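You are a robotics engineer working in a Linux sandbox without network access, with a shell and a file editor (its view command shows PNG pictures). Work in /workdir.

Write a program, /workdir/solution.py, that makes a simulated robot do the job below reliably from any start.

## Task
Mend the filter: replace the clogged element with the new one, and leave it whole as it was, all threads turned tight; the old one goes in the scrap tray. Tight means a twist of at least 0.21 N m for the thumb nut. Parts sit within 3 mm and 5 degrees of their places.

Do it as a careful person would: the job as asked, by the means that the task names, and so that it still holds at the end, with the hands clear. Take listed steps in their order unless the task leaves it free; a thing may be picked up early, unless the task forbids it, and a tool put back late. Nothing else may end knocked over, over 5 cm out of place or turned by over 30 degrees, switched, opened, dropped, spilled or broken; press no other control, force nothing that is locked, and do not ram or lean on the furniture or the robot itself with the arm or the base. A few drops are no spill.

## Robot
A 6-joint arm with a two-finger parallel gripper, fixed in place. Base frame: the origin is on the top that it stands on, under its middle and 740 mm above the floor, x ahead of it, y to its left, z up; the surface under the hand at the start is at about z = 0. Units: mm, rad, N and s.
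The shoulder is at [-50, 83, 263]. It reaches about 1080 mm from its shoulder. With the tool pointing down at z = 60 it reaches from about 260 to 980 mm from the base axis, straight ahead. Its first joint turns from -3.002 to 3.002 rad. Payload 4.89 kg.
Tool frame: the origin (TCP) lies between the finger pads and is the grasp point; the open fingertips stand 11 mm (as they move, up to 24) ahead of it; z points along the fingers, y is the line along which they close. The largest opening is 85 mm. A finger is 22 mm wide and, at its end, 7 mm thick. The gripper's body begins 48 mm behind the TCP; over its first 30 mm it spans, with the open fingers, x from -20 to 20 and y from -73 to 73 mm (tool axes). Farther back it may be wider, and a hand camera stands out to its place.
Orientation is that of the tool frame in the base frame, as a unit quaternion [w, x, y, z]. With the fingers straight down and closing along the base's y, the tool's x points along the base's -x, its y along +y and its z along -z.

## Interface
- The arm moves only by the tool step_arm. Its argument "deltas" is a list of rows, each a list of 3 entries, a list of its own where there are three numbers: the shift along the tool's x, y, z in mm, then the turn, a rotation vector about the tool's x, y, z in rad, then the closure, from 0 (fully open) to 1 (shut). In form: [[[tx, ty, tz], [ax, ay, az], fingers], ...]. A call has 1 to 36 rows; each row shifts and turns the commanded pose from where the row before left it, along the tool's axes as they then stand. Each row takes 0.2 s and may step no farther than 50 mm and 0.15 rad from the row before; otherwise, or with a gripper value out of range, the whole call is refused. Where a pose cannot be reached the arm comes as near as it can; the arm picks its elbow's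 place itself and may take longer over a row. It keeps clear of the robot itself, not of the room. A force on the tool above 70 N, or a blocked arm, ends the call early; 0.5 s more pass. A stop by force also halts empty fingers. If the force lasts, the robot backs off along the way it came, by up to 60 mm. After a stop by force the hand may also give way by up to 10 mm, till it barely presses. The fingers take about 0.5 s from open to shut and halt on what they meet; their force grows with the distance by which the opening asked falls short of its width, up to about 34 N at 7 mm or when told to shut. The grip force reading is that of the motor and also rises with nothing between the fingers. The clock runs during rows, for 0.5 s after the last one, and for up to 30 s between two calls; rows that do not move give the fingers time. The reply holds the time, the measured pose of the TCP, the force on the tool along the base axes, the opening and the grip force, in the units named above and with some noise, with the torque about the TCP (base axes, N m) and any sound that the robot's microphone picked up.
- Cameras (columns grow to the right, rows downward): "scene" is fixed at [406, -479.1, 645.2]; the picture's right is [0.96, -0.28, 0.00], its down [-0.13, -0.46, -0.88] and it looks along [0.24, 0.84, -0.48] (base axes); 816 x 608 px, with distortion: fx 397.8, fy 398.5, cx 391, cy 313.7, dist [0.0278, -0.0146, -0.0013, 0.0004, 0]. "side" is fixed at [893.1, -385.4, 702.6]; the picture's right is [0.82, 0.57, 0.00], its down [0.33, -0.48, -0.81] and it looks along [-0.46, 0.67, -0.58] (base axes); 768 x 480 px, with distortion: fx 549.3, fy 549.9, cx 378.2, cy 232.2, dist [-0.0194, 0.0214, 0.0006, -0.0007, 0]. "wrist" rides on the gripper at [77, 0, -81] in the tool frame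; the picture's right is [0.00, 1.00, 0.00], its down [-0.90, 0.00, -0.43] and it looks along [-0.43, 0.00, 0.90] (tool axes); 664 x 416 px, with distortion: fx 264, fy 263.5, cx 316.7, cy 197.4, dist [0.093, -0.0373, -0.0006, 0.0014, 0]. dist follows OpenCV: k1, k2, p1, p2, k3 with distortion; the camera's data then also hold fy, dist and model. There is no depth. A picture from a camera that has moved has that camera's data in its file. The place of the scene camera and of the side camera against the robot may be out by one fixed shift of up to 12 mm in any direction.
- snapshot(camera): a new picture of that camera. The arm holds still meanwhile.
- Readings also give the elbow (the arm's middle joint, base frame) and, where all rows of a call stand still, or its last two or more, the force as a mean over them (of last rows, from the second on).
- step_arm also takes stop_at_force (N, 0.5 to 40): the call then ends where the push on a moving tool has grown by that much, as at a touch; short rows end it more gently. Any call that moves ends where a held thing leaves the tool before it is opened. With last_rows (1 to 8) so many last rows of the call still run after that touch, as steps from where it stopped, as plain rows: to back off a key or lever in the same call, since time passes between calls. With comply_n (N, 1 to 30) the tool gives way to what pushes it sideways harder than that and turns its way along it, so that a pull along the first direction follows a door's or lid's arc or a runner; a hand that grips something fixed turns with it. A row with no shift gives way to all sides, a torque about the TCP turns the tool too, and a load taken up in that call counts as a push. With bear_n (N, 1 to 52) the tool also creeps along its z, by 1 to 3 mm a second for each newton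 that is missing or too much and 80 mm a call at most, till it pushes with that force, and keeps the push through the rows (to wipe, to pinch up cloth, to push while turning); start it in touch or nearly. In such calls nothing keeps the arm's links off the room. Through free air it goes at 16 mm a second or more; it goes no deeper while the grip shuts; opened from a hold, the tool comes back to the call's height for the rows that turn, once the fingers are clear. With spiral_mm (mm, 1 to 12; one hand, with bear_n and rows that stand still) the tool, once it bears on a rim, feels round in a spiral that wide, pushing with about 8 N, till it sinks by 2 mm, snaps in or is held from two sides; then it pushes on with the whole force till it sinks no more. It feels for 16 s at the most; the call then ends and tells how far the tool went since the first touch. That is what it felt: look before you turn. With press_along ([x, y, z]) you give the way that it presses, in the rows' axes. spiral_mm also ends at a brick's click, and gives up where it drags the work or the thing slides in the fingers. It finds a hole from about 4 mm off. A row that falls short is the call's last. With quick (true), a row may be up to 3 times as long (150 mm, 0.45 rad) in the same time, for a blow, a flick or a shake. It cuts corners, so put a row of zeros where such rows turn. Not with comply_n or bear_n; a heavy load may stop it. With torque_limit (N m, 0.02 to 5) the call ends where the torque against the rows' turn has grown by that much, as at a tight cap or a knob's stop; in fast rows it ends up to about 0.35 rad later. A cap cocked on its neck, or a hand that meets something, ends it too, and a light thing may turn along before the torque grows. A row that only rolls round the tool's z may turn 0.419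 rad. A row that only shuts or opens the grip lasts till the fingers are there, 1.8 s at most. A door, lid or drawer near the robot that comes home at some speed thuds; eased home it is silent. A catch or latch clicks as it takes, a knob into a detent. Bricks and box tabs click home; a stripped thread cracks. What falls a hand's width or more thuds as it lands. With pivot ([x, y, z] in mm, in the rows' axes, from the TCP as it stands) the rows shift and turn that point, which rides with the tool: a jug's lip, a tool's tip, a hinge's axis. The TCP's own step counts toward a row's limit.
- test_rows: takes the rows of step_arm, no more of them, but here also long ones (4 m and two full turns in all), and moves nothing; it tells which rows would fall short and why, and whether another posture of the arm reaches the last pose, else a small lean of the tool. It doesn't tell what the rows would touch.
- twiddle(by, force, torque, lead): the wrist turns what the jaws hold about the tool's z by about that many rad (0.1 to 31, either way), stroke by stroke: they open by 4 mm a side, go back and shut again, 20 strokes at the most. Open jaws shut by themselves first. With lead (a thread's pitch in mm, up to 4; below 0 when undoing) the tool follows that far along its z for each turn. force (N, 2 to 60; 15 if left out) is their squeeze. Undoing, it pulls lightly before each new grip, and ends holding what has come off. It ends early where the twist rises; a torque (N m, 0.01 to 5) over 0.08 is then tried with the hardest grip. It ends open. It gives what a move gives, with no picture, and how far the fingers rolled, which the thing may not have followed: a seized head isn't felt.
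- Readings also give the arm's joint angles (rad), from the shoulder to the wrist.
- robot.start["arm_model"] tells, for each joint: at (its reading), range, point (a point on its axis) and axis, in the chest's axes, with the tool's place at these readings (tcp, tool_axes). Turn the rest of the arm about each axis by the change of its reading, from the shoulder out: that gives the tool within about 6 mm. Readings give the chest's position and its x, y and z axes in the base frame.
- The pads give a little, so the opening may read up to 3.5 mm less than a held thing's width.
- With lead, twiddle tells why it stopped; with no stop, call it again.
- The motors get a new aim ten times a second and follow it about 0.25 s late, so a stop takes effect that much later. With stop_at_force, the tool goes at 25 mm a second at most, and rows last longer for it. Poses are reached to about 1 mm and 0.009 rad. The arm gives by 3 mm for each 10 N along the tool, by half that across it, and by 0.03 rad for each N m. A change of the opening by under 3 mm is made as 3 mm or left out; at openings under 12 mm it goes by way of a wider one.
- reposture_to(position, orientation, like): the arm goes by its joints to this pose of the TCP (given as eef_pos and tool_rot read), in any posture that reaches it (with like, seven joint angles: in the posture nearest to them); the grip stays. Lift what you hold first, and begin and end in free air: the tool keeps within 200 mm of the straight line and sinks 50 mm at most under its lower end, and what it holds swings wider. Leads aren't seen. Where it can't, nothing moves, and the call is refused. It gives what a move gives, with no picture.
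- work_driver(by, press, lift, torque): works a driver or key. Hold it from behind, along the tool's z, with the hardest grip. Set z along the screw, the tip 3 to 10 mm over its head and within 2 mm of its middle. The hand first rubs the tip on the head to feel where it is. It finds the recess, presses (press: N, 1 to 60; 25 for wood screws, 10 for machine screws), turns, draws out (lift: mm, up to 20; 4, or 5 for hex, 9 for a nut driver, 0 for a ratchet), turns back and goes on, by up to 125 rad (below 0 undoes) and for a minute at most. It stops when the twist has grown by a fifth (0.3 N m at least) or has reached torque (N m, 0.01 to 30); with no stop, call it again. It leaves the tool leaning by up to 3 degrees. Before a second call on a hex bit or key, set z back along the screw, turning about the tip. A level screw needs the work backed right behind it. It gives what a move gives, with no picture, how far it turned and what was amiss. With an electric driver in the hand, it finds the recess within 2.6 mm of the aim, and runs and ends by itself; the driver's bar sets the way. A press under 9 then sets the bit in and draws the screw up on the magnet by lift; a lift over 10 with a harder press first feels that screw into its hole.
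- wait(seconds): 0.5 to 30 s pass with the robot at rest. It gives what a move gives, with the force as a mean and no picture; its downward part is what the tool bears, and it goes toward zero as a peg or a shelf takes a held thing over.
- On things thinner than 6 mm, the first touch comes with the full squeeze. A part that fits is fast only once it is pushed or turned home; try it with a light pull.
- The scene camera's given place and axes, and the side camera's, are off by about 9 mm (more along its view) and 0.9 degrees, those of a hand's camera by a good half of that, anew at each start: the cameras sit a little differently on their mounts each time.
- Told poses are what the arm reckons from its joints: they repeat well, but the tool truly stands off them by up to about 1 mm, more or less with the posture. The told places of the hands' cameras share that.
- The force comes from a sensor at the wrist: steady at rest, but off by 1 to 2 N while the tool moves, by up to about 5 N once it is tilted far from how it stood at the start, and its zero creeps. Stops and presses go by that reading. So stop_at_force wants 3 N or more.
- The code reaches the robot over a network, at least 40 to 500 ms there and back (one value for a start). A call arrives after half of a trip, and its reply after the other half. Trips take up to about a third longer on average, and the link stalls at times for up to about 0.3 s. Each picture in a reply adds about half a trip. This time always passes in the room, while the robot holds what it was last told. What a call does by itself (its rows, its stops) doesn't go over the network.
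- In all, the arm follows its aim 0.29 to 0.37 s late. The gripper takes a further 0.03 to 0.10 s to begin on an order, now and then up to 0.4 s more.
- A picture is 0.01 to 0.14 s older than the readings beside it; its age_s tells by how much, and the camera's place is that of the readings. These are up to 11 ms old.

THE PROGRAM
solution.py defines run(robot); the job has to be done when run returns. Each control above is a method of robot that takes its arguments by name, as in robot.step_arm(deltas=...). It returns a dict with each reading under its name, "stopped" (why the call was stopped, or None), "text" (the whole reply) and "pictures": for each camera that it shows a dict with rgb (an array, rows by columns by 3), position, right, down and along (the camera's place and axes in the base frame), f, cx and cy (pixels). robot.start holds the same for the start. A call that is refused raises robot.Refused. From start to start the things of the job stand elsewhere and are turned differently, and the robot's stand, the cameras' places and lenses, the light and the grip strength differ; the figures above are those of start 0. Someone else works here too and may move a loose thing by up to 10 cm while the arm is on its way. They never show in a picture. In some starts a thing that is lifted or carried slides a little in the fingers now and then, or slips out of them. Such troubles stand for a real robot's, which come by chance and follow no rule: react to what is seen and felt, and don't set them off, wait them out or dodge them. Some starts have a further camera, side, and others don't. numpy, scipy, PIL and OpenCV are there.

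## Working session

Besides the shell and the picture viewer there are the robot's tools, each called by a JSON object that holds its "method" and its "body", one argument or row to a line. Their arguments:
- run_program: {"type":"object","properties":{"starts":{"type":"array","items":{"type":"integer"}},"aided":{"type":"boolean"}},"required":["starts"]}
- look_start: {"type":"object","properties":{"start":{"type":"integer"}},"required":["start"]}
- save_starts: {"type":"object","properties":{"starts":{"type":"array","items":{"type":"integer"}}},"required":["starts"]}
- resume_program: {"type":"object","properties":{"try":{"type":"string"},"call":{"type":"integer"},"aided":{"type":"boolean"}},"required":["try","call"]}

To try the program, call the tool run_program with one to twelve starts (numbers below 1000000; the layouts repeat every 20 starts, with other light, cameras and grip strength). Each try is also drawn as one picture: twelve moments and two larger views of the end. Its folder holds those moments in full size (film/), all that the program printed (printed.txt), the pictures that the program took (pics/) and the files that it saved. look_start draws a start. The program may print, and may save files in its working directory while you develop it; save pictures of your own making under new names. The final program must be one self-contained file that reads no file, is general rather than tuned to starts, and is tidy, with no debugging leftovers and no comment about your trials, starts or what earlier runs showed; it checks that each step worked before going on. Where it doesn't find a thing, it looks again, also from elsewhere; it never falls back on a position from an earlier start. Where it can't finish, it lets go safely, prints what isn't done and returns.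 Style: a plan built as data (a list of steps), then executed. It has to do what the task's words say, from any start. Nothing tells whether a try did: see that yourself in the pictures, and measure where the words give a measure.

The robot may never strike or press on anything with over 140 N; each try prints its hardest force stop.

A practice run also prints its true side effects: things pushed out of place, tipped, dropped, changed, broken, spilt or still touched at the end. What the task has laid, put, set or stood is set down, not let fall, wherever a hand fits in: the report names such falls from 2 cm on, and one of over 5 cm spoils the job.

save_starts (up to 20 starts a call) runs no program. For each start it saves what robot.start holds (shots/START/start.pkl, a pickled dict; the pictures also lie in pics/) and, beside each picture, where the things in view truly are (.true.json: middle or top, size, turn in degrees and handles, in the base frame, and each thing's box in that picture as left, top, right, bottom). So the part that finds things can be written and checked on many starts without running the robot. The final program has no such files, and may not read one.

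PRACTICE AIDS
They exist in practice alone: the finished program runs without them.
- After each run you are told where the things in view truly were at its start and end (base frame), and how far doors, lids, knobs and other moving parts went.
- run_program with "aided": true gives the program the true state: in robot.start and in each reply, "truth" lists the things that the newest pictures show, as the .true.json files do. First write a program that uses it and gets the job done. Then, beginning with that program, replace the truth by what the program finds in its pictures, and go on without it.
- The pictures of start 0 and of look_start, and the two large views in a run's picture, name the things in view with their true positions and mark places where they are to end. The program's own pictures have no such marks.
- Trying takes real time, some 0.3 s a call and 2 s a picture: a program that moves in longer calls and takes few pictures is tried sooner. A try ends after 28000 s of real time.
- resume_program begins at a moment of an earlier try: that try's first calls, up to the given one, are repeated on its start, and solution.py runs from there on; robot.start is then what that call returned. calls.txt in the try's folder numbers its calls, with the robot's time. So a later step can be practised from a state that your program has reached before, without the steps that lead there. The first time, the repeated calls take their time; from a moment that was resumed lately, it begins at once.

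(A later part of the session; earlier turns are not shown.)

```bash
cd /workdir && cat build.sh && cat src/10_head.py && cat src/20_vision.py
```

```text
#!/bin/sh
# ./build.sh [final]
cd /workdir; cat src/10_head.py src/20_vision.py src/30_arm.py src/40_job.py > v1.py
if [ "$1" = final ]; then cp v1.py solution.py; else cat v1.py src/90_debug.py $1 > solution.py; fi
python3 -m py_compile solution.py && wc -l v1.py
"""Replace the clogged element of a bolted-down filter.

The filter is a stack of round parts on an upright stud. The program finds it with the wrist camera,
takes it apart, puts the old element in the scrap tray and builds it up again round the new one.
Lengths are in mm, angles in rad; heights are measured from the bench.
"""
from dataclasses import dataclass

import cv2
import numpy as np
from scipy import ndimage
from scipy.optimize import least_squares, minimize
from scipy.spatial.transform import Rotation


@dataclass(frozen=True)
class Part:
    name: str
    colour: str
    radius: float
    rim: float      # radius of its top face
    height: float
    seat: float     # height of its foot when it has been slid down the stud
    grip: float     # height of the TCP over its foot when it is held


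NUT = Part("thumb nut", "gold", 16.0, 15.2, 17.0, 128.5, 26.5)
COLLAR = Part("sealing collar", "orange", 13.0, 12.5, 9.0, 112.0, 26.3)
HOUSING = Part("filter housing", "blue", 29.0, 28.5, 78.0, 34.0, 71.0)
MAGNET = Part("magnet ring", "black", 16.0, 15.6, 12.0, 90.0, 26.3)
OLD = Part("clogged element", "white", 21.0, 20.5, 50.0, 40.0, 53.0)
NEW = Part("new element", "white", 21.0, 20.5, 50.0, 40.0, 53.0)

PLAN = [
    ("survey", NUT),
    ("gauge", NUT),
    ("unscrew", NUT),
    ("park", NUT),
    ("park", COLLAR),
    ("park", HOUSING),
    ("park", MAGNET),
    ("scrap", OLD),
    ("fit", NEW),
    ("fit", MAGNET),
    ("fit", HOUSING),
    ("fit", COLLAR),
    ("fit", NUT),
    ("screw_down", NUT),
    ("tighten", NUT),
    ("inspect", NUT),
]

HOLE = 5.1                  # radius of the hole in every part
BASE_TOP = 34.0
STUD_TOP = 133.5
THREAD = 8.0                # the nut's way from the start of the thread to the collar
LEAD = 1.25 / (2 * np.pi)   # the nut's way for each rad
NUT_TOP = NUT.seat - THREAD + NUT.height
TIGHT = 0.21                # N m
TRAY_FLOOR, TRAY_RIM, TRAY_SIZE = 4.0, 30.0, (130.0, 100.0)

FULL_OPENING = 85.3
CAMERA = np.array([77.0, 0.0, -81.0])
REACH = (330.0, 940.0)      # from the base axis, with the tool pointing down
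WRIST_END = 3.05
STROKE = 2.7                # the wrist rolls between minus and plus this angle
HOVER = 185.0               # a TCP height at which the empty hand clears the filter
SURVEY_HEIGHT = 400.0
SURVEY_POINTS = [(380, 80), (620, 120), (260, -60), (600, -80), (260, 200), (760, 160)]
TRIES = 6


class Trouble(Exception):
    """A step cannot be done."""


class Setback(Exception):
    """An attempt failed in a way that another attempt may mend."""


def at(xy, z):
    """Points in space from places on the bench and a height."""
    xy = np.asarray(xy, float)
    return np.concatenate([xy, np.broadcast_to(z, xy.shape[:-1])[..., None]], -1)


def apart(a, b):
    return np.linalg.norm(np.asarray(a) - b, axis=-1)


def compass(count):
    angles = np.arange(count) * 2 * np.pi / count
    return np.stack([np.cos(angles), np.sin(angles)], -1)


def square(centre, reach, cell):
    """A grid of places round a centre."""
    steps = np.arange(-int(reach / cell), int(reach / cell) + 1) * cell
    return np.stack(np.meshgrid(centre[0] + steps, centre[1] + steps, indexing="ij"), -1)


def pointing_down(yaw=0.0, lean=0.0):
    """The tool's axes, turned about the vertical and leant about the line along which the fingers close."""
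    return Rotation.from_euler("ZY", [yaw, np.pi + lean]).as_matrix()


def fingertips(opening):
    """How far the fingertips stand ahead of the TCP."""
    return np.interp(opening, [30, 42, 58, FULL_OPENING], [24.3, 23.0, 20.0, 11.0])


# ---------------------------------------------------------------- seeing

def colour_masks(rgb):
    """Sort the pixels by colour, with the brown bench as the reference for light and colour cast."""
    logs = np.log(cv2.GaussianBlur(rgb, (0, 0), 0.8) + 6)
    tint = np.dstack([logs[..., 0] - logs[..., 1], logs[..., 2] - logs[..., 1], logs[..., 1]])
    middle = tint[:240, 150:510].reshape(-1, 3)
    brown = middle[(middle[:, 0] - middle[:, 1] > 0.15) & (middle[:, 0] < 0.5)]
    red, blue, light = np.moveaxis(tint - np.median(brown if len(brown) else middle, 0), -1, 0)
    neutral = np.hypot(red + 0.19, blue - 0.22) < 0.17
    masks = {
        "bench": (np.hypot(red, blue) < 0.09) & (light > -1.0) & (light < 0.6),
        "gold": ((blue < -0.15) | (light > 0.6) & (blue < 0.05)) & (red < 0.13),
        "orange": (blue < -0.08) & (red > 0.13 - 0.2 * np.maximum(light - 0.4, 0)),
        "red": (red > 0.25) & (blue > 0.0),
        "blue": blue - red > 0.7,
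        "black": neutral & (light < 0.25),
        "white": neutral & (light > -0.9),
    }
    masks["thing"] = ~(masks["bench"] | masks["red"])
    return {name: mask.astype(np.float32) for name, mask in masks.items()}


def side_colour(part):
    """The elements are pleated between their end caps; the other parts are of one colour."""
    return "thing" if part in (OLD, NEW) else part.colour


def peaks(score, grid, spacing, least):
    """The places of the local maxima of a score, best first."""
    cell = apart(grid[0, 0], grid[0, 1])
    found = (score == ndimage.maximum_filter(score, int(spacing / cell))) & (score > least)
    return grid[found][np.argsort(-score[found])]


def convolve(image, kernel):
    return cv2.filter2D(image, -1, kernel.astype(np.float32), borderType=cv2.BORDER_CONSTANT)


def band_mean(image, cell, inner, outer):
    """The mean over a ring round each cell."""
    distance = apart(square((0, 0), outer, cell), 0)
    ring = (distance >= inner) & (distance <= outer)
    return convolve(image, ring / ring.sum())


def circle_response(image, cell, circles):
    """How well the edges round each cell follow circles, given as (radius, weight)."""
    dx = cv2.Sobel(image, cv2.CV_32F, 0, 1) / 8
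    dy = cv2.Sobel(image, cv2.CV_32F, 1, 0) / 8
    power = (dx * dx + dy * dy).sum(-1)
    size = 2 * round(2.0 / cell) + 1
    scale = (cv2.dilate(power, np.ones((size, size), np.uint8)) + power) / 2 + (2.0 * cell) ** 2
    along, across = (dx * dx - dy * dy).sum(-1) / scale, (2 * dx * dy).sum(-1) / scale
    total = 0.0
    for radius, weight in circles:
        grid = square((0, 0), radius + 4, cell)
        ring = np.exp(-0.5 * ((apart(grid, 0) - radius) / max(0.8, cell)) ** 2)
        ring *= weight / ring.sum()
        double = 2 * np.arctan2(grid[..., 1], grid[..., 0])
        total = total + convolve(along, ring * np.cos(double)) + convolve(across, ring * np.sin(double))
    return total


@dataclass
class Circle:
    centre: np.ndarray
    radius: float
    support: float      # the share of the circle along which an edge was seen


class View:
    """A wrist picture. `mount` corrects the told camera pose: a shift and a turn in the camera's axes."""

    def __init__(self, picture, mount):
        self.picture = picture
        self.rgb = picture["rgb"].astype(np.float32)
        self.masks = colour_masks(self.rgb)
        self.remount(mount)

    def remount(self, mount):
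        axes = np.array([self.picture[key] for key in ("right", "down", "along")]).T
        self.position = np.array(self.picture["position"]) + axes @ mount[:3]
        self.axes = axes @ Rotation.from_rotvec(mount[3:]).as_matrix()

    def project(self, points):
        lens = self.picture
        local = (np.asarray(points) - self.position) @ self.axes
        x, y = np.moveaxis(local[..., :2] / np.maximum(local[..., 2:], 1.0), -1, 0)
        k1, k2, p1, p2, k3 = lens.get("dist", np.zeros(5))
        r2 = np.minimum(x * x + y * y, 2.5)
        gain = 1 + r2 * (k1 + r2 * (k2 + r2 * k3))
        u = x * gain + 2 * p1 * x * y + p2 * (r2 + 2 * x * x)
        v = y * gain + 2 * p2 * x * y + p1 * (r2 + 2 * y * y)
        return np.stack([lens["cx"] + lens["f"] * u, lens["cy"] + lens.get("fy", lens["f"]) * v], -1)

    def colours(self, points):
        return cv2.remap(self.rgb, self.project(points).astype(np.float32), None, cv2.INTER_CUBIC,
                         borderMode=cv2.BORDER_REPLICATE)

    def shows(self, colour, points):
        """1 where the picture has that colour at a grid of points, else 0."""
        return cv2.remap(self.masks[colour], self.project(points).astype(np.float32), None, cv2.INTER_LINEAR)

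    def pixel_size(self, point):
        return apart(self.position, point) / self.picture["f"]

    def tops(self, part, z, centre, reach, ground=(), least=0.33):
        """Places, best first, where the part's top face shows at height z, with `ground` colours round it."""
        pixel = (self.position[2] - z) / self.picture["f"]
        cell = float(np.clip(0.7 * pixel, 0.5, 1.2))
        grid = square(centre, reach + part.radius + 16, cell)
        points = at(grid, z)
        image = cv2.GaussianBlur(self.colours(points), (0, 0), 0.8)
        shape = circle_response(image, cell, [(part.rim, 0.67), (HOLE, 0.33)])
        score = shape * np.minimum(band_mean(self.shows(part.colour, points), cell, HOLE + 2, part.rim - 1) / 0.6, 1)
        if ground:
            around = sum(self.shows(colour, points) for colour in ground)
            score *= np.minimum(band_mean(around, cell, part.radius + 4, part.radius + 14) / 0.35, 1)
        return [place for place in peaks(score, grid, part.radius, least) if apart(place, centre) <= reach]

    def patches(self, part, centre, reach):
        """Places, best first, of patches of the part's colour and about its size."""
        cell = 2.0
        grid = square(centre, reach, cell)
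        colour = self.shows(side_colour(part), at(grid, part.radius))
        size = np.sqrt(2 * part.radius * part.height / np.pi)
        extent = np.hypot(part.radius, part.height / 2)
        score = band_mean(colour, cell, 0, size) - band_mean(colour, cell, extent + 5, extent + 15)
        return list(peaks(score, grid, 2 * extent, 0.45))

    def overlap(self, part, place, angle):
        """How well the outline of the part, lying on its side in this direction, matches its colour."""
        axis = np.array([np.cos(angle), np.sin(angle), 0.0])
        ring = compass(16) @ np.array([[-axis[1], axis[0], 0.0], [0.0, 0.0, 1.0]])
        middle = at(place, part.radius)
        corner = np.round(self.project(middle)).astype(int) - 90
        colour = cv2.getRectSubPix(self.masks[side_colour(part)], (181, 181), tuple(map(float, corner + 90)))
        filled = []
        for margin in (0.0, 5.0):
            ends = [middle + ring * (part.radius + margin) + axis * side * (part.height / 2 + margin) for side in (-1, 1)]
            outline = cv2.convexHull(np.round((self.project(np.concatenate(ends)) - corner) * 16).astype(np.int32))
            filled.append(cv2.fillConvexPoly(np.zeros((181, 181), np.uint8), outline, 1, shift=4) > 0)
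        return colour[filled[0]].mean() - colour[filled[1] & ~filled[0]].mean()

    def circle(self, centre, z, radius, band):
        """Fit a level circle to the strongest edges within a band round a guess."""
        rays = compass(90)
        pixel = self.pixel_size(at(centre, z))
        radii = np.arange(radius - band - pixel, radius + band + pixel, pixel / 4)
        profiles = self.colours(at(centre + rays[:, None] * radii[None, :, None], z))
        slope = np.linalg.norm(ndimage.gaussian_filter1d(profiles, 2.5, axis=1, order=1, mode="nearest"), axis=-1)
        best = slope[:, 3:-3].argmax(1) + 3
        before, peak, after = (slope[np.arange(len(rays)), best + i] for i in (-1, 0, 1))
        seen = (peak >= before) & (peak >= after) & (peak > 0.5)
        edge = radii[best] + seen * pixel / 8 * (before - after) / np.minimum(before - 2 * peak + after, -1e-6)
        design = np.c_[rays, np.ones(len(rays))]
        fit = np.array([0.0, 0.0, np.median(edge)])
        for spread in (3, 2, 1, 1, 0.6, 0.6, 0.6):
            weight = seen / (1 + ((edge - design @ fit) / (spread * pixel)) ** 2) + 1e-5
            fit = np.linalg.lstsq(design * weight[:, None], edge * weight, rcond=None)[0]
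        support = np.mean(seen & (abs(edge - design @ fit) < max(0.8 * pixel, 0.5)))
        return Circle(centre + fit[:2], fit[2], support)

    def measure(self, part, z, guess, reach):
        """The part's top face near a guess, from its rim and its hole; None if it isn't there."""
        tops = self.tops(part, z, guess, reach, least=0.15)
        if not tops:
            return None
        rim = self.circle(tops[0], z, part.rim, 2.0)
        rim = self.circle(rim.centre, z, part.rim, 2.0)
        hole = self.circle(rim.centre, z, HOLE, 1.0)
        if hole.support > 0.5 and apart(hole.centre, rim.centre) < 1.5:
            rim.centre = (rim.centre + hole.centre) / 2
        return rim if rim.support > 0.35 and abs(rim.radius / part.rim - 1) < 0.12 else None

    def floor(self, part, place):
        """The height of what a part rests on: the tray or the bench."""
        around = at(place + compass(24) * (part.radius + 10), TRAY_FLOOR)
        return TRAY_FLOOR if self.shows("red", around[None]).mean() > 0.4 else 0.0

    def tray(self):
        """The middle of the scrap tray, if most of it shows; else None."""
        cell = 2.0
        grid = square(self.position[:2] + (150, 0), 450, cell)
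        red = (self.shows("red", at(grid, TRAY_RIM)) > 0.5).astype(np.uint8)
        red = cv2.morphologyEx(red, cv2.MORPH_CLOSE, np.ones((5, 5), np.uint8))
        outlines = cv2.findContours(red, cv2.RETR_EXTERNAL, cv2.CHAIN_APPROX_SIMPLE)[0]
        for outline in sorted(outlines, key=cv2.contourArea, reverse=True)[:3]:
            corners = grid[0, 0] + cv2.boxPoints(cv2.minAreaRect(outline))[:, ::-1] * cell
            ratios = np.sort(apart(corners[1:3], corners[:2]))[::-1] / TRAY_SIZE
            if np.all((ratios > 0.85) & (ratios < 1.3)):
                return corners.mean(0)
        return None


def fit_lying(views, part, guess):
    """The (place, direction, match) of a part that lies on its side near a guess."""
    def mismatch(pose):
        return -np.mean([view.overlap(part, pose[:2], pose[2]) for view in views])

    starts = [np.r_[place, angle] for place in square(guess, 8, 4.0).reshape(-1, 2)
              for angle in np.arange(12) * np.pi / 12]
    start = min(starts, key=mismatch)
    best = minimize(mismatch, start, method="Nelder-Mead",
                    options={"initial_simplex": start + np.vstack([np.zeros(3), np.diag([3, 3, 0.2])]), "maxfev": 150})
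    return best.x[:2], best.x[2], -best.fun


def calibrate(views, centre, mount):
    """Solve for the camera's mount and the filter's axis from views of the tight nut: (mount, axis)."""
    part, z = NUT, NUT_TOP
    for view in views:
        view.remount(mount)
    sightings = []
    for view in views:
        top = view.measure(part, z, centre, 14.0)
        if top is not None:
            overhead = apart(view.position[:2], centre) < 30
            spread = top.radius / (view.position[2] - z) if overhead else None
            sightings.append((view, view.project(at(top.centre, z)), spread))
    if len(sightings) < 4:
        raise Setback(f"the {part.name} doesn't show clearly")

    def errors(unknown):
        terms = [unknown[:3] / 5.0, unknown[3:6] / 0.008]
        for view, pixel, spread in sightings:
            view.remount(unknown[:6])
            terms.append((view.project(at(unknown[6:], z)) - pixel) / 0.3)
            if spread:
                terms.append([(spread * (view.position[2] - z) - part.rim) / 0.4])
        return np.concatenate(terms)

    best = least_squares(errors, np.r_[mount, centre], x_scale=[1, 1, 1, 0.005, 0.005, 0.005, 1, 1],
                         loss="soft_l1", f_scale=3.0).x
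    return best[:6], best[6:]
```

```bash
cd /workdir && cat src/30_arm.py
```

```text
# ---------------------------------------------------------------- moving

class Arm:
    """Moves in the base frame, keeping track of the commanded pose and of what the fingers hold."""

    STILL = (np.zeros(3), np.zeros(3))

    def __init__(self, robot):
        self.robot = robot
        self.reading = robot.start
        self.aim, self.axes = self.position, self.measured_axes
        self.opening = FULL_OPENING
        self.held = None

    @property
    def position(self):
        return np.array(self.reading["eef_pos"], float)

    @property
    def measured_axes(self):
        return Rotation.from_quat(np.roll(self.reading["tool_rot"], -1)).as_matrix()

    @property
    def yaw(self):
        return np.arctan2(-self.axes[0, 1], self.axes[1, 1])

    @property
    def twist(self):
        """The torque with which the fingers tighten a right-hand thread below them."""
        return self.reading["ft_torque"][2]

    @property
    def wrist(self):
        return self.reading["joint angles"][-1]

    @property
    def width(self):
        return self.reading["gripper_width"]

    def send(self, rows, **options):
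        """Run rows of (shift, turn) or (shift, turn, opening); True if something stopped them."""
        for first in range(0, len(rows), 36):
            deltas = []
            for shift, turn, *opening in rows[first:first + 36]:
                self.opening = opening[0] if opening else self.opening
                closure = float(np.clip(1 - self.opening / FULL_OPENING, 0, 1))
                deltas.append([[float(x) for x in shift], [float(x) for x in turn], closure])
                self.aim = self.aim + self.axes @ shift
                self.axes = self.axes @ Rotation.from_rotvec(turn).as_matrix()
            self.reading = self.robot.step_arm(deltas=deltas, **options)
            stopped = bool(self.reading["stopped"]) or "out of reach" in self.reading["text"]
            if stopped and "row's line" in self.reading["text"]:
                self.aim = np.r_[self.aim[:2], self.position[2]]
            elif stopped:
                self.aim, self.axes = self.position, self.measured_axes
            if self.held and not self.holds(self.held):
                lost, self.held = self.held, None
                raise Setback(f"the {lost.name} slipped out of the fingers")
            if stopped:
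                return True
        return False

    def holds(self, part):
        return abs(self.width - 2 * part.radius + 0.5) < 4.5

    def rows_to(self, target, axes, step):
        turn = Rotation.from_matrix(self.axes.T @ axes).as_rotvec()
        if abs(turn[2]) > 1.5 and abs(self.wrist + turn[2]) > WRIST_END:
            turn *= 1 - 2 * np.pi / np.linalg.norm(turn)
        count = int(max(1, np.ceil(apart(target, self.aim) / step), np.ceil(np.linalg.norm(turn) / 0.14)))
        shift = (np.asarray(target) - self.aim) / count
        poses = [self.axes @ Rotation.from_rotvec(turn * i / count).as_matrix() for i in range(count)]
        return [(pose.T @ shift, turn / count) for pose in poses]

    def move(self, target, axes=None, step=40.0, rest=0):
        """A straight move through free air."""
        rows = self.rows_to(target, self.axes if axes is None else axes, step)
        if self.send(rows + [self.STILL] * rest):
            raise Setback("the arm was stopped on its way")

    def move_z(self, z, step=40.0):
        self.move(at(self.aim[:2], z), step=step)

    def travel(self, target, axes, height, rest=0):
        """Up to a height that clears everything, across, and down to the target; gently with a load."""
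        step = 25.0 if self.held else 40.0
        if apart(target[:2], self.aim[:2]) > 3 or not np.allclose(axes, self.axes, atol=0.05):
            if self.aim[2] < height - 3:
                self.move_z(height, step)
            if target[2] < height - 3:
                self.move(at(target[:2], height), axes, step)
        self.move(target, axes, step, rest)

    def swing(self, axes, ahead):
        """Turn the tool about a point that lies ahead of the TCP."""
        turn = Rotation.from_matrix(self.axes.T @ axes).as_rotvec()
        count = int(max(1, np.ceil(np.linalg.norm(turn) / 0.08)))
        pivot = np.array([0.0, 0.0, ahead])
        shift = pivot - Rotation.from_rotvec(turn / count).apply(pivot)
        if self.send([(shift, turn / count)] * count):
            raise Setback("the arm was stopped as it turned")

    def feel(self, z, force, step):
        """Move up or down to height z, or until a touch; True at a touch."""
        return self.send(self.rows_to(at(self.aim[:2], z), self.axes, step), stop_at_force=force)

    def lower(self, z, beyond):
        """Go down to a touch expected at height z, slowly at the end; the height of the touch, or None."""
        if self.aim[2] > z + 8 and self.feel(z + 7, 5.0, 5.0) or self.feel(z - beyond, 4.0, 1.2):
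            return self.position[2]
        return None

    def settle(self, target, axes, within=1.0):
        """Correct the pose until the readings agree with the target."""
        for _ in range(4):
            shift = target - self.position
            turn = Rotation.from_matrix(self.measured_axes.T @ axes).as_rotvec()
            askew = np.linalg.norm(turn) > 0.008
            if np.linalg.norm(shift[:2]) < within and abs(shift[2]) < 1.2 and not askew:
                break
            if np.linalg.norm(shift) > 15 or np.linalg.norm(turn) > 0.1:
                raise Setback("the arm cannot take the pose")
            self.send([(self.measured_axes.T @ shift, turn * askew)])
        self.aim, self.axes = np.array(target, float), axes

    def roll(self, angle, step=0.41, **options):
        """Roll round the tool's z; a positive angle tightens. True if the torque stopped it."""
        count = int(max(1, np.ceil(abs(angle) / step)))
        return self.send([(np.zeros(3), np.array([0, 0, angle / count]))] * count, **options)

    def open(self, opening):
        self.held = None
        self.send([(*self.STILL, min(opening, FULL_OPENING)), self.STILL])

    def shut(self):
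        self.send([(*self.STILL, 0.0)])

    def grasp(self, part):
        """Close in small steps, so that a fixed part isn't jolted, and check the width."""
        openings = [2 * part.radius + 4.0 - 3.2 * i for i in range(4)] + [0.0]
        self.send([(*self.STILL, opening) for opening in openings] + [self.STILL] * 2)
        if not self.holds(part):
            raise Setback(f"the fingers missed the {part.name}")
        self.held = part
```

```bash
cd /workdir && cat src/40_job.py
```

```text
# ---------------------------------------------------------------- the job

UPRIGHT = pointing_down()


def reachable(place):
    return REACH[0] < np.linalg.norm(place) < REACH[1]


def hand_outline(width):
    """Points, in the tool's axes, on the fingers, the knuckles and the camera, opened for this width."""
    fingers = [(x, side * (width / 2 + y), z) for x in (-13, 13) for side in (-1, 1)
               for y, z in ((12, 20), (20, 20), (28, -15))]
    knuckles = [(x, side * y, -45) for x in (-22, 22) for side in (-1, 1) for y in (55, 78)]
    camera = [(x, y, -60) for x in (70, 100) for y in (-25, 0, 25)]
    return np.array(fingers + knuckles + camera, float)


@dataclass
class Sighting:
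    place: np.ndarray
    floor: float
    views: list
    lying: float = None     # the direction of its axis, if it is on its side


class Job:
    """The steps of the plan. Each can be begun again after a Setback."""

    def __init__(self, robot):
        self.robot = robot
        self.arm = Arm(robot)
        self.mount = np.zeros(6)
        self.survey_views = []
        self.axis = None            # the stud, as the arm reckons it with the tool at yaw 0
        self.nut_touch = None       # TCP height at which shut fingertips touch the tight nut
        self.nut_rise = 0.0         # how far the nut has been undone
        self.regrips = {}           # where the nut was felt, by the angle of the wrist
        self.places = {}            # where each loose part was last seen
        self.tray = None
        self.blocked_places = []
        self.blocked_yaws = []
        self.across = 0.0           # the held part's axis from the TCP, along the tool's x
        self.drop = 0.0             # its foot below the TCP, as it was gripped
        self.seen_across = 0.0      # where its top showed then

    # ---- looking

    def look(self):
        return View(self.robot.snapshot(camera="wrist")["pictures"]["wrist"], self.mount)

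    def travel(self, place, z, axes=UPRIGHT, rest=0):
        height = max(HOVER, STUD_TOP + 16 + self.drop) if self.arm.held else HOVER
        self.arm.travel(at(place, z), axes, height, rest)

    def look_down(self, place, z, yaw=0.0):
        """A picture with the camera straight over a place, or as near to that as the arm reaches."""
        axes = pointing_down(yaw)
        target = place - (axes @ CAMERA)[:2]
        distance = np.linalg.norm(target)
        self.travel(target * np.clip(distance, *REACH) / distance, z, axes, rest=1)
        return self.look()

    def search(self, last_seen):
        """Pictures from near where a thing was last seen, and then from all over the bench."""
        if last_seen is not None:
            yield self.look_down(last_seen - (75, 0), 280.0)
            yield self.look_down(last_seen - (170, 0), SURVEY_HEIGHT)
        for point in SURVEY_POINTS:
            if self.arm.aim[2] < SURVEY_HEIGHT - 3:
                self.arm.move_z(SURVEY_HEIGHT)
            yield self.look_down(np.array(point, float), SURVEY_HEIGHT)

    def may_be(self, part, place):
        """Whether a place is within reach and not that of something else."""
        others = [spot for other, spot in self.places.items() if other is not part]
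        return reachable(place) and apart(place, self.axis) > 14 and all(apart(place, spot) > 20 for spot in others)

    def standing(self, part, view):
        """The (place, floor) of whatever looks like the part, standing on the bench or on the filter."""
        hint = self.places.get(part, self.axis)
        tops = view.tops(part, part.height, view.position[:2] + (120, 0), 330, ("bench", "red"))
        found = [(place, 0.0) for place in sorted(tops, key=lambda place: apart(place, hint))]
        for floor, reach in ((BASE_TOP, 55), (COLLAR.seat, HOUSING.radius)):
            found += [(place, floor) for place in view.tops(part, floor + part.height, self.axis, reach)]
        return [(place, floor) for place, floor in found if self.may_be(part, place)]

    def locate(self, part):
        """Find a loose part and measure it from straight above."""
        for far in self.search(self.places.get(part, self.axis)):
            for place, floor in self.standing(part, far)[:2]:
                near = self.look_down(place, max(HOVER, floor + part.height + 125))
                top = near.measure(part, floor + part.height, place, 20.0)
                if top is not None and top.support > 0.6 and self.may_be(part, top.centre):
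                    self.places[part] = top.centre
                    return Sighting(top.centre, floor or near.floor(part, top.centre), [far, near])
            patches = far.patches(part, far.position[:2] + (120, 0), 330)
            for place in [place for place in patches if self.may_be(part, place)][:2]:
                views = [self.look_down(place - (shift, 0), z) for shift, z in ((110, HOVER + 30), (0, HOVER))]
                place, angle, match = fit_lying(views, part, place)
                if match > 0.6:
                    self.places[part] = place
                    return Sighting(place, views[1].floor(part, place), views, angle)
        raise Trouble(f"the {part.name} is nowhere to be seen")

    def locate_tray(self):
        """Find the scrap tray; gives the picture that shows it from above."""
        for far in self.search(self.tray):
            place = far.tray()
            if place is not None and reachable(place):
                near = far if apart(far.position[:2], place) < 90 else self.look_down(place - (60, 0), 280.0)
                place = near.tray()
                if place is not None:
                    self.tray = place
                    return near
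        raise Trouble("the scrap tray is nowhere to be seen")

    def in_tray(self, part):
        tops = self.locate_tray().tops(part, TRAY_FLOOR + part.height, self.tray, 45.0, ("red",))
        if tops:
            self.places[part] = tops[0]
        return bool(tops)

    def sits_on_stud(self, part):
        """Look whether a part is on the stud, at its own height."""
        self.travel(self.axis, HOVER, rest=1)
        top = self.look().measure(part, part.seat + part.height, self.axis, 6.0)
        return top is not None and apart(top.centre, self.axis) < 3.5

    def held_across(self, part):
        """Where the held part's top shows, along the tool's x; None if it isn't properly between the fingers."""
        tcp = self.arm.position
        top = self.look().measure(part, tcp[2] - self.drop + part.height, tcp[:2], 16.0)
        return None if top is None else self.arm.axes[:2, 0] @ (top.centre - tcp[:2])

    def slide(self, part):
        """How far the held part has slid down in the fingers, or None. To the camera it seems to come nearer."""
        across = self.held_across(part)
        if across is None:
            return None
        return (across - self.seen_across) * (self.drop - part.height - CAMERA[2]) / CAMERA[0]

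    def free_place(self, stretch=1.0, nearest=450.0):
        """A place near the filter with bare bench all round it, `stretch` times as far along x."""
        cell = 4.0
        grid = square(self.axis, 380, cell)
        bare = np.max([view.shows("bench", at(grid, 0.0)) for view in self.survey_views], axis=0) > 0.5
        bare = ~ndimage.binary_opening(~bare, np.ones((3, 3)))
        things = [(place, part.radius) for part, place in self.places.items()]
        things += [(place, 25) for place in self.blocked_places] + [(self.tray, 70), (self.axis, 55)]
        for place, radius in things:
            bare &= apart(grid, place) > radius
        room = ndimage.distance_transform_edt(np.pad(bare, 1), (cell / stretch, cell))[1:-1, 1:-1]
        camera = grid + (UPRIGHT @ CAMERA)[:2]
        cost = apart(grid, self.axis) + 8 * np.maximum(80 - room, 0) + 8 * np.maximum(85 - apart(camera, self.axis), 0)
        cost[(apart(grid, 0) < nearest) | (apart(grid, 0) > REACH[1] - 110) | (room < 45)] = np.inf
        if np.isinf(cost.min()):
            raise Trouble("there is no room on the bench")
        return grid.reshape(-1, 2)[cost.argmin()]

    def roomiest_yaw(self, part, seen, yaws):
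        """The turn of the hand that keeps it best clear of the part's neighbours."""
        def crowding(yaw):
            points = hand_outline(2 * part.radius) @ pointing_down(yaw).T + at(seen.place, seen.floor + part.grip)
            now, before = (np.max([view.shows("bench", points[None])[0] for view in views], axis=0)
                           for views in (seen.views, self.survey_views))
            hidden = np.where(points[:, 2] > HOUSING.height + 4, 0.4 * (1 - np.maximum(now, before)), 1 - now)
            by_stud = np.maximum(1 - apart(points[:, :2], self.axis) / 35, 0) * (points[:, 2] < STUD_TOP + 15)
            tried = sum(abs(yaw - other) < 0.3 for other in self.blocked_yaws)
            return hidden.sum() + 10 * by_stud.sum() + 6 * tried + 1.5 * abs(yaw) + 1.5 * (yaw != 0)

        return min(yaws, key=crowding)

    # ---- handling

    def let_go(self, part):
        """Open the fingers round a part that stands on something, and draw them back."""
        self.arm.open(2 * part.radius + 14)
        self.arm.move(self.arm.aim - 30 * self.arm.axes[:, 2], step=15.0)

    def close_on(self, part, place, z, yaw, top):
        """Come down round a part whose top is at the given height, and close on it."""
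        arm, axes = self.arm, pointing_down(yaw)
        above = at(place, max(top + 32, 115.0))
        arm.opening = min(2 * part.radius + 22, FULL_OPENING)
        self.travel(place, above[2], axes)
        arm.settle(above, axes)
        if arm.feel(z, 5.0, 5.0) and arm.position[2] > z + 2:
            self.blocked_yaws.append(yaw)
            arm.move(above, step=20.0)
            raise Setback(f"the hand met something on its way down to the {part.name}")
        self.blocked_yaws = []
        arm.grasp(part)

    def grasp(self, part, place, foot, yaw=0.0):
        """Grip a standing part, see that it is well between the fingers, and note how it is held."""
        arm = self.arm
        self.close_on(part, place, foot + part.grip, yaw, foot + part.height)
        self.across = arm.axes[:2, 0] @ (place - arm.position[:2])
        self.drop = arm.position[2] - foot
        self.seen_across = self.held_across(part)
        if self.seen_across is None or abs(self.seen_across - self.across) > 4.0:
            self.let_go(part)
            raise Setback(f"the {part.name} isn't well between the fingers")

    def take(self, part):
        """Get a part upright into the hand from wherever it is, clear of the stud."""
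        arm = self.arm
        if arm.held is not part:
            arm.open(FULL_OPENING)
            if part not in self.places and self.sits_on_stud(part):
                self.grasp(part, self.axis, part.seat)
            else:
                seen = self.locate(part)
                if seen.lying is not None:
                    self.stand_up(part, seen)
                    seen = self.locate(part)
                if seen.lying is not None:
                    raise Setback(f"the {part.name} still lies on its side")
                self.grasp(part, seen.place, seen.floor, self.roomiest_yaw(part, seen, np.arange(-8, 9) * np.pi / 16))
                del self.places[part]
        if apart(arm.aim[:2], self.axis) > 15:
            arm.move_z(arm.aim[2] + 20, step=10.0)
        elif arm.aim[2] < STUD_TOP + self.drop + 6 and arm.feel(STUD_TOP + self.drop + 8, 12.0, 5.0):
            self.let_go(part)
            raise Setback(f"the {part.name} sticks on the stud")

    def stand_up(self, part, seen):
        """Carry a part that lies on its side to an open place and give it a quarter turn there."""
        arm = self.arm
        ahead = fingertips(2 * part.radius) - min(0.3 * part.radius, 7.0)
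        yaw = (seen.lying + np.pi / 2) % np.pi - np.pi / 2
        leans = [0.96, -0.61]
        if part is HOUSING and self.closed_end_towards_camera(part, seen, yaw):
            leans.reverse()
        self.close_on(part, seen.place, seen.floor + part.radius + ahead, yaw, seen.floor + 2 * part.radius)
        del self.places[part]
        self.drop = part.radius + ahead
        place = self.free_place(stretch=2.2, nearest=540.0)
        try:
            self.travel(place, self.drop + 70)
            arm.lower(self.drop, beyond=6.0)
            arm.open(2 * part.radius + 6)
            self.places[part] = place
            arm.swing(pointing_down(lean=leans[0]), ahead)
            arm.grasp(part)
            arm.move_z(arm.aim[2] + 35, step=10.0)
            arm.swing(pointing_down(lean=leans[1]), ahead)
            arm.lower(max(part.height / 2, 12.0) + ahead * np.cos(leans[1]), beyond=12.0)
        finally:
            if arm.held:
                arm.feel(0.0, 4.0, 1.2) if arm.aim[2] > 80 else None
            self.let_go(part)
            arm.move_z(arm.aim[2] + 70)
            arm.swing(UPRIGHT, 0.0)

    def closed_end_towards_camera(self, part, seen, yaw):
        """Whether the end of the lying housing that faces the camera has the small dark hole."""
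        axes = pointing_down(yaw)
        self.travel(seen.place + 90 * axes[:2, 0], HOVER, axes, rest=1)
        view = self.look()
        middle = at(seen.place, seen.floor + part.radius) + axes[:, 0] * part.height / 2
        face = middle + square((0, 0), 18, 1.0) @ axes[:, 1:].T
        light = np.log(view.colours(face).sum(-1).clip(0) + 18)
        contrast = band_mean(light, 1.0, 8, 11) - band_mean(light, 1.0, 0, 3)
        return contrast[11:-11, 11:-11].max() > 0.35

    def set_down(self, part, place, floor):
        arm = self.arm
        self.travel(place - self.across * UPRIGHT[:2, 0], floor + 65 + self.drop, rest=1)
        slide = self.slide(part)
        rest = floor + self.drop + (8.0 if slide is None else slide)
        touch = arm.lower(rest, beyond=14.0)
        if touch is None or touch > rest + 7:
            self.blocked_places.append(place)
            arm.move_z(arm.aim[2] + 30, step=10.0)
            raise Setback(f"the {part.name} didn't come down where it should")
        self.places[part] = place
        self.let_go(part)

    def thread_on(self, part):
        """Slide the held part down the stud, feeling for the hole if need be; True if it got home."""
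        arm = self.arm
        above = at(self.axis - self.across * UPRIGHT[:2, 0], STUD_TOP + 16 + self.drop)
        self.travel(above[:2], above[2])
        arm.settle(above, UPRIGHT, within=0.35)
        slide = self.slide(part)
        if slide is None or abs(slide) > 9:
            return False
        entry = STUD_TOP - (part.height - 4 if part is HOUSING else 0)
        home = part.seat + self.drop
        if arm.lower(entry + self.drop + slide, beyond=3.0) is None:
            arm.lower(home + slide, beyond=8.0)
        doubt = 2.5 if part is NUT else 12.0
        for width, allowed in ((4.0, min(slide, 0) + doubt), (7.0, slide + doubt)):
            if arm.position[2] > home + allowed:
                arm.send([arm.STILL] * 3, bear_n=6.0, spiral_mm=width)
        return arm.position[2] < home + slide + doubt

    def touch_nut(self):
        """The TCP's height when the shut fingertips touch the top of the tight nut."""
        top = NUT_TOP + fingertips(0)
        self.travel(self.axis, HOVER)
        self.arm.shut()
        touch = self.arm.lower(top, beyond=8.0)
        self.arm.move_z(HOVER)
        if touch is None:
            raise Setback("the fingertips found no nut")
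        return touch

    def regrip_nut(self, wrist):
        """Roll the open hand to a wrist angle and grip the nut on its thread."""
        arm = self.arm
        z = NUT.seat - THREAD + self.nut_rise + NUT.grip
        arm.open(2 * NUT.radius + 12)
        if apart(arm.aim, at(self.axis, z)) > 8:
            self.close_on(NUT, self.axis, z, 0.0, z - NUT.grip + NUT.height)
            arm.open(2 * NUT.radius + 12)
        arm.roll(wrist - arm.wrist)
        arm.settle(at(self.regrips.get(wrist, self.axis), z), pointing_down(arm.yaw))
        arm.grasp(NUT)
        self.regrips[wrist] = arm.position[:2]

    def turn_nut(self, wrist, **options):
        """Roll the gripped nut to a wrist angle; True if the twist stopped it."""
        before = self.arm.wrist
        stopped = self.arm.roll(wrist - before, **options)
        self.nut_rise = float(np.clip(self.nut_rise - (self.arm.wrist - before) * LEAD, 0, THREAD))
        return stopped

    # ---- the steps

    def survey(self, part):
        """Find the filter by its nut, and the new element and the tray."""
        self.survey_views = []
        for view in self.search(None):
            self.survey_views.append(view)
            tops = view.tops(part, NUT_TOP, view.position[:2] + (120, 0), 330, ("blue",))
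            tops = [place for place in tops if reachable(place)]
            if tops:
                self.axis = tops[0]
                break
        else:
            raise Trouble("the filter is nowhere to be seen")
        self.survey_views += [self.look_down(self.axis + shift, SURVEY_HEIGHT) for shift in ((-200, -100), (90, -130))]
        for view in self.survey_views:
            standing, tray = self.standing(NEW, view), view.tray()
            if standing and standing[0][1] == 0:
                self.places[NEW] = standing[0][0]
            if tray is not None and reachable(tray):
                self.tray = tray
        if NEW not in self.places:
            self.locate(NEW)
        if self.tray is None:
            self.locate_tray()

    def gauge(self, part):
        """Calibrate the camera on the nut, then find the nut's height and the stud's axis by touch."""
        views = [self.look_down(self.axis, 320.0)]
        top = views[0].measure(part, NUT_TOP, self.axis, 30.0)
        if top is None:
            raise Setback("the nut doesn't show from above")
        views += [self.look_down(top.centre, HOVER, yaw) for yaw in (1.2, 2.4, -1.2, -2.4, 0.0)]
        self.mount, self.axis = calibrate(views, top.centre, self.mount)
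        self.travel(self.axis, HOVER, rest=1)
        self.mount, self.axis = calibrate(views + [self.look()], self.axis, self.mount)
        for view in self.survey_views + views:
            view.remount(self.mount)
        top = views[-1].measure(part, NUT_TOP, self.axis, 6.0)
        if top is None:
            raise Setback("the nut doesn't show from above")
        self.axis = top.centre
        self.nut_touch = self.touch_nut()
        self.close_on(part, self.axis, NUT_TOP - part.height + part.grip, 0.0, NUT_TOP)
        self.axis[1] = self.arm.position[1]

    def unscrew(self, part):
        """Undo the nut stroke by stroke, under a light pull, until it lifts."""
        arm = self.arm
        for _ in range(14):
            self.regrip_nut(STROKE)
            z = arm.aim[2]
            if self.nut_rise > 0:
                arm.move_z(z + 1.8)
            self.turn_nut(-STROKE, **({"torque_limit": 0.2} if self.nut_rise > THREAD / 2 else {}))
            if self.nut_rise > 0.7 * THREAD:
                if not arm.feel(z + 9, 5.0, 1.0):
                    arm.move_z(STUD_TOP + part.grip + 10, step=5.0)
                    arm.roll(arm.yaw)
                    arm.send([arm.STILL])
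                    self.across, self.drop = 0.0, part.grip
                    self.seen_across = 0.0
                    return
                arm.move_z(z + 1.0)
        raise Trouble("the nut doesn't come off")

    def park(self, part):
        """Take a part off the filter and stand it on a free place on the bench."""
        self.take(part)
        self.set_down(part, self.free_place(), 0.0)
        self.travel(self.places[part], HOVER, rest=1)
        top = self.look().measure(part, part.height, self.places[part], 12.0)
        if top is None:
            raise Setback(f"the {part.name} doesn't stand where it was put")
        self.places[part] = top.centre

    def scrap(self, part):
        """Stand the old element in the scrap tray."""
        self.locate_tray()
        self.take(part)
        self.set_down(part, self.tray, TRAY_FLOOR)
        self.arm.open(FULL_OPENING)
        if not self.in_tray(part):
            raise Setback(f"the {part.name} isn't in the tray")

    def fit(self, part):
        """Put a part on the stud and see that it has gone all the way down."""
        self.take(part)
        if not self.thread_on(part):
            self.park(part)
            raise Setback(f"the {part.name} didn't go onto the stud")
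        if part is NUT:
            self.nut_rise = THREAD
        else:
            self.let_go(part)
            if not self.sits_on_stud(part):
                raise Setback(f"the {part.name} isn't seated")

    def screw_down(self, part):
        """Run the nut down its thread until it meets the collar."""
        arm = self.arm
        if self.nut_rise > THREAD - 1 and arm.held is not part:
            self.fit(part)
        for stroke in range(14):
            if stroke or arm.held is not part:
                self.regrip_nut(-STROKE)
            arm.move_z(arm.aim[2] - 0.8)
            before = arm.wrist
            if self.turn_nut(STROKE, step=0.3, torque_limit=0.12):
                if self.nut_rise < 2.0:
                    return
                if arm.wrist - before < 1.0:
                    break
        self.unscrew(part)
        self.fit(part)
        raise Setback("the nut didn't run down its thread")

    def tighten(self, part):
        """Turn the nut on in small steps until the wrist feels well over the twist that is asked."""
        arm = self.arm
        self.regrip_nut(-1.0)
        twists, felt = [], 0.0
        while felt < 1.35 * TIGHT and len(twists) < 30:
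            arm.send([(np.zeros(3), np.array([0, 0, 0.05])), arm.STILL])
            twists.append(arm.twist)
            felt = max(felt, sum(twists[-4:]) / 4)
        self.let_go(part)
        if felt < 1.05 * TIGHT:
            raise Setback("the nut isn't tight")
        print(f"The nut took a twist of {felt:.2f} N m.")

    def inspect(self, part):
        """The nut stands as high as it did, and the old element is still in the tray."""
        if abs(self.touch_nut() - self.nut_touch) > 1.5:
            raise Trouble("the nut doesn't stand at its former height")
        self.arm.open(FULL_OPENING)
        if not self.in_tray(OLD):
            self.scrap(OLD)

    def withdraw(self):
        """Set down whatever is still held and take the hand clear."""
        if self.arm.held:
            self.park(self.arm.held)
        self.arm.move_z(max(self.arm.aim[2], 300.0))


def attempt(action, *arguments):
    for remaining in reversed(range(TRIES)):
        try:
            return action(*arguments)
        except Setback as setback:
            print(f"Setback: {setback}; " + ("trying again." if remaining else "giving up."))
    raise Trouble("it failed too often")


def run(robot):
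    job = Job(robot)
    for index, (step, part) in enumerate(PLAN):
        try:
            attempt(getattr(job, step), part)
        except (Trouble, robot.Refused) as trouble:
            left = ", ".join(f"{step} ({part.name})" for step, part in PLAN[index:])
            print(f"Stopped because {trouble}. Not done: {left}.")
            break
    else:
        print("The filter is whole again with the new element, and the old one is in the scrap tray.")
    try:
        attempt(job.withdraw)
    except (Trouble, robot.Refused) as trouble:
        print(f"The hand could not be taken clear because {trouble}.")
```

```bash
cd /workdir && cat src/90_debug.py && cat lg.sh && ls
```

```text
# ================= development wrapper (not in the final file)
import sys as _sys, json as _json, traceback as _tb
np.set_printoptions(precision=2, suppress=True, linewidth=200)
_LOG = open('log.txt', 'w'); _TRUTH = open('truth.jsonl', 'w')
def _log(*a): print(*a, file=_LOG, flush=True)
_print = print
def print(*a, **k):
    if 'file' not in k: _print('!!!', *a, file=_LOG, flush=True)
    _print(*a, **k)
def _who():
    f = _sys._getframe(2); names = []
    while f and f.f_code.co_name not in ('attempt', '_run', 'run'):
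        if f.f_code.co_name not in ('send', 'inner', 'move_z'): names.append(f.f_code.co_name)
        f = f.f_back
    return '.'.join(reversed(names))
class _Spy:
    def __init__(s, r): s.r = r; s.start = r.start; s.Refused = r.Refused; s.n = 0; s.job = None; s.last = r.start
    def __getattr__(s, k): return getattr(s.r, k)
    def step_arm(s, **kw):
        o = s.r.step_arm(**kw); s.n += 1
        opt = {k: v for k, v in kw.items() if k != 'deltas'}
        extra = [l for l in o['text'].split('\n') if not l.startswith(('elbow','chest','joint angles','tool_rot','joints allow','t:','eef_pos','contact_force','ft_torque','gripper_width','finger_force','mean force'))]
        _log(s.n, 't', o['t'], _who(), len(kw['deltas']), opt or '', 'p', o['eef_pos'], 'F', o.get('mean force', o['contact_force']), 'T', o['ft_torque'], 'w', o['gripper_width'], 'j6', o['joint angles'][-1], '; '.join(extra)[:260])
        s.last = o
        return o
    def snapshot(s, **kw):
        o0 = s.r.snapshot(**kw); o = {**s.last, 'truth': [], **o0}; s.n += 1; who = _who(); j = s.job
        held = j.arm.held.name if j.arm.held else None
        rel = ''
        for t in o.get('truth', []):
            if t['name'] == held: rel = ('HELD', np.array(t['centre']) - o['eef_pos'] + [0, 0, j.arm.held.grip - j.arm.held.height / 2], 'tilt', t['tilt'])
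        _log(s.n, 't', o['t'], 'SNAP', who, rel)
        _print(_json.dumps(dict(n=s.n, who=who, held=held, mount=list(j.mount), eef=list(o['eef_pos']), rot=list(o['tool_rot']), truth=o.get('truth'))), file=_TRUTH, flush=True)
        return o0
def _trace(cls, name):
    f = getattr(cls, name)
    def inner(self, *a, **k):
        r = f(self, *a, **k)
        _log('      ', name, [x.name if isinstance(x, Part) else x for x in a[:3] if not isinstance(x, (View, list, tuple, Sighting)) and np.size(x) < 5], '->', f'{r.centre} r {r.radius:.2f} sup {r.support:.2f}' if isinstance(r, Circle) else r)
        return r
    setattr(cls, name, inner)
for _c, _n in ((View, 'measure'), (View, 'tray'), (Job, 'standing'), (Job, 'slide'), (Job, 'held_across'), (Job, 'roomiest_yaw'), (View, 'patches'), (Job, 'closed_end_towards_camera'), (Job, 'sits_on_stud'), (Job, 'free_place'), (Job, 'touch_nut'), (Job, 'in_tray')):
    if hasattr(_c, _n): _trace(_c, _n)
_fl = fit_lying
def fit_lying(*a):
    r = _fl(*a); _log('       fit_lying', r); return r
_init = Job.__init__
def _new_init(self, robot):
    _init(self, robot); robot.job = self
Job.__init__ = _new_init
_attempt = attempt
def attempt(action, *a):
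    j = action.__self__
    _log('=====', action.__name__, [x.name for x in a], 'axis', j.axis, 'mount', j.mount[:3], np.degrees(j.mount[3:]))
    return _attempt(action, *a)
_run = run
def run(robot):
    try: _run(_Spy(robot))
    except Exception:
        _log(_tb.format_exc()); raise
#!/bin/sh
grep -v 'travel.move\|travel.travel\|\.settle \|\.open 2\|regrip_nut.roll\|let_go.move' runs/$1/log.txt | sed 's/stopped in row/STOP/; s/the force on the tool changed by as much as was asked.*/force/; s/; the commanded pose is now the measured one//; s/stop_at_force/saf/; s/array//g; s/np.float64//g; s/T \[[^,]*, [^,]*, \([^]]*\)\]/Tz \1/' | cut -c1-${2:-200}
__pycache__
build.sh
cal_test.py
col_test.py
data.py
lg.sh
lib0.py
m.py
montage.py
pics
runs
shots
solution.py
src
src_v1
start0
t_col.py
t_col2.py
t_find.py
t_hand.py
v1.py
view
vis0.py
```

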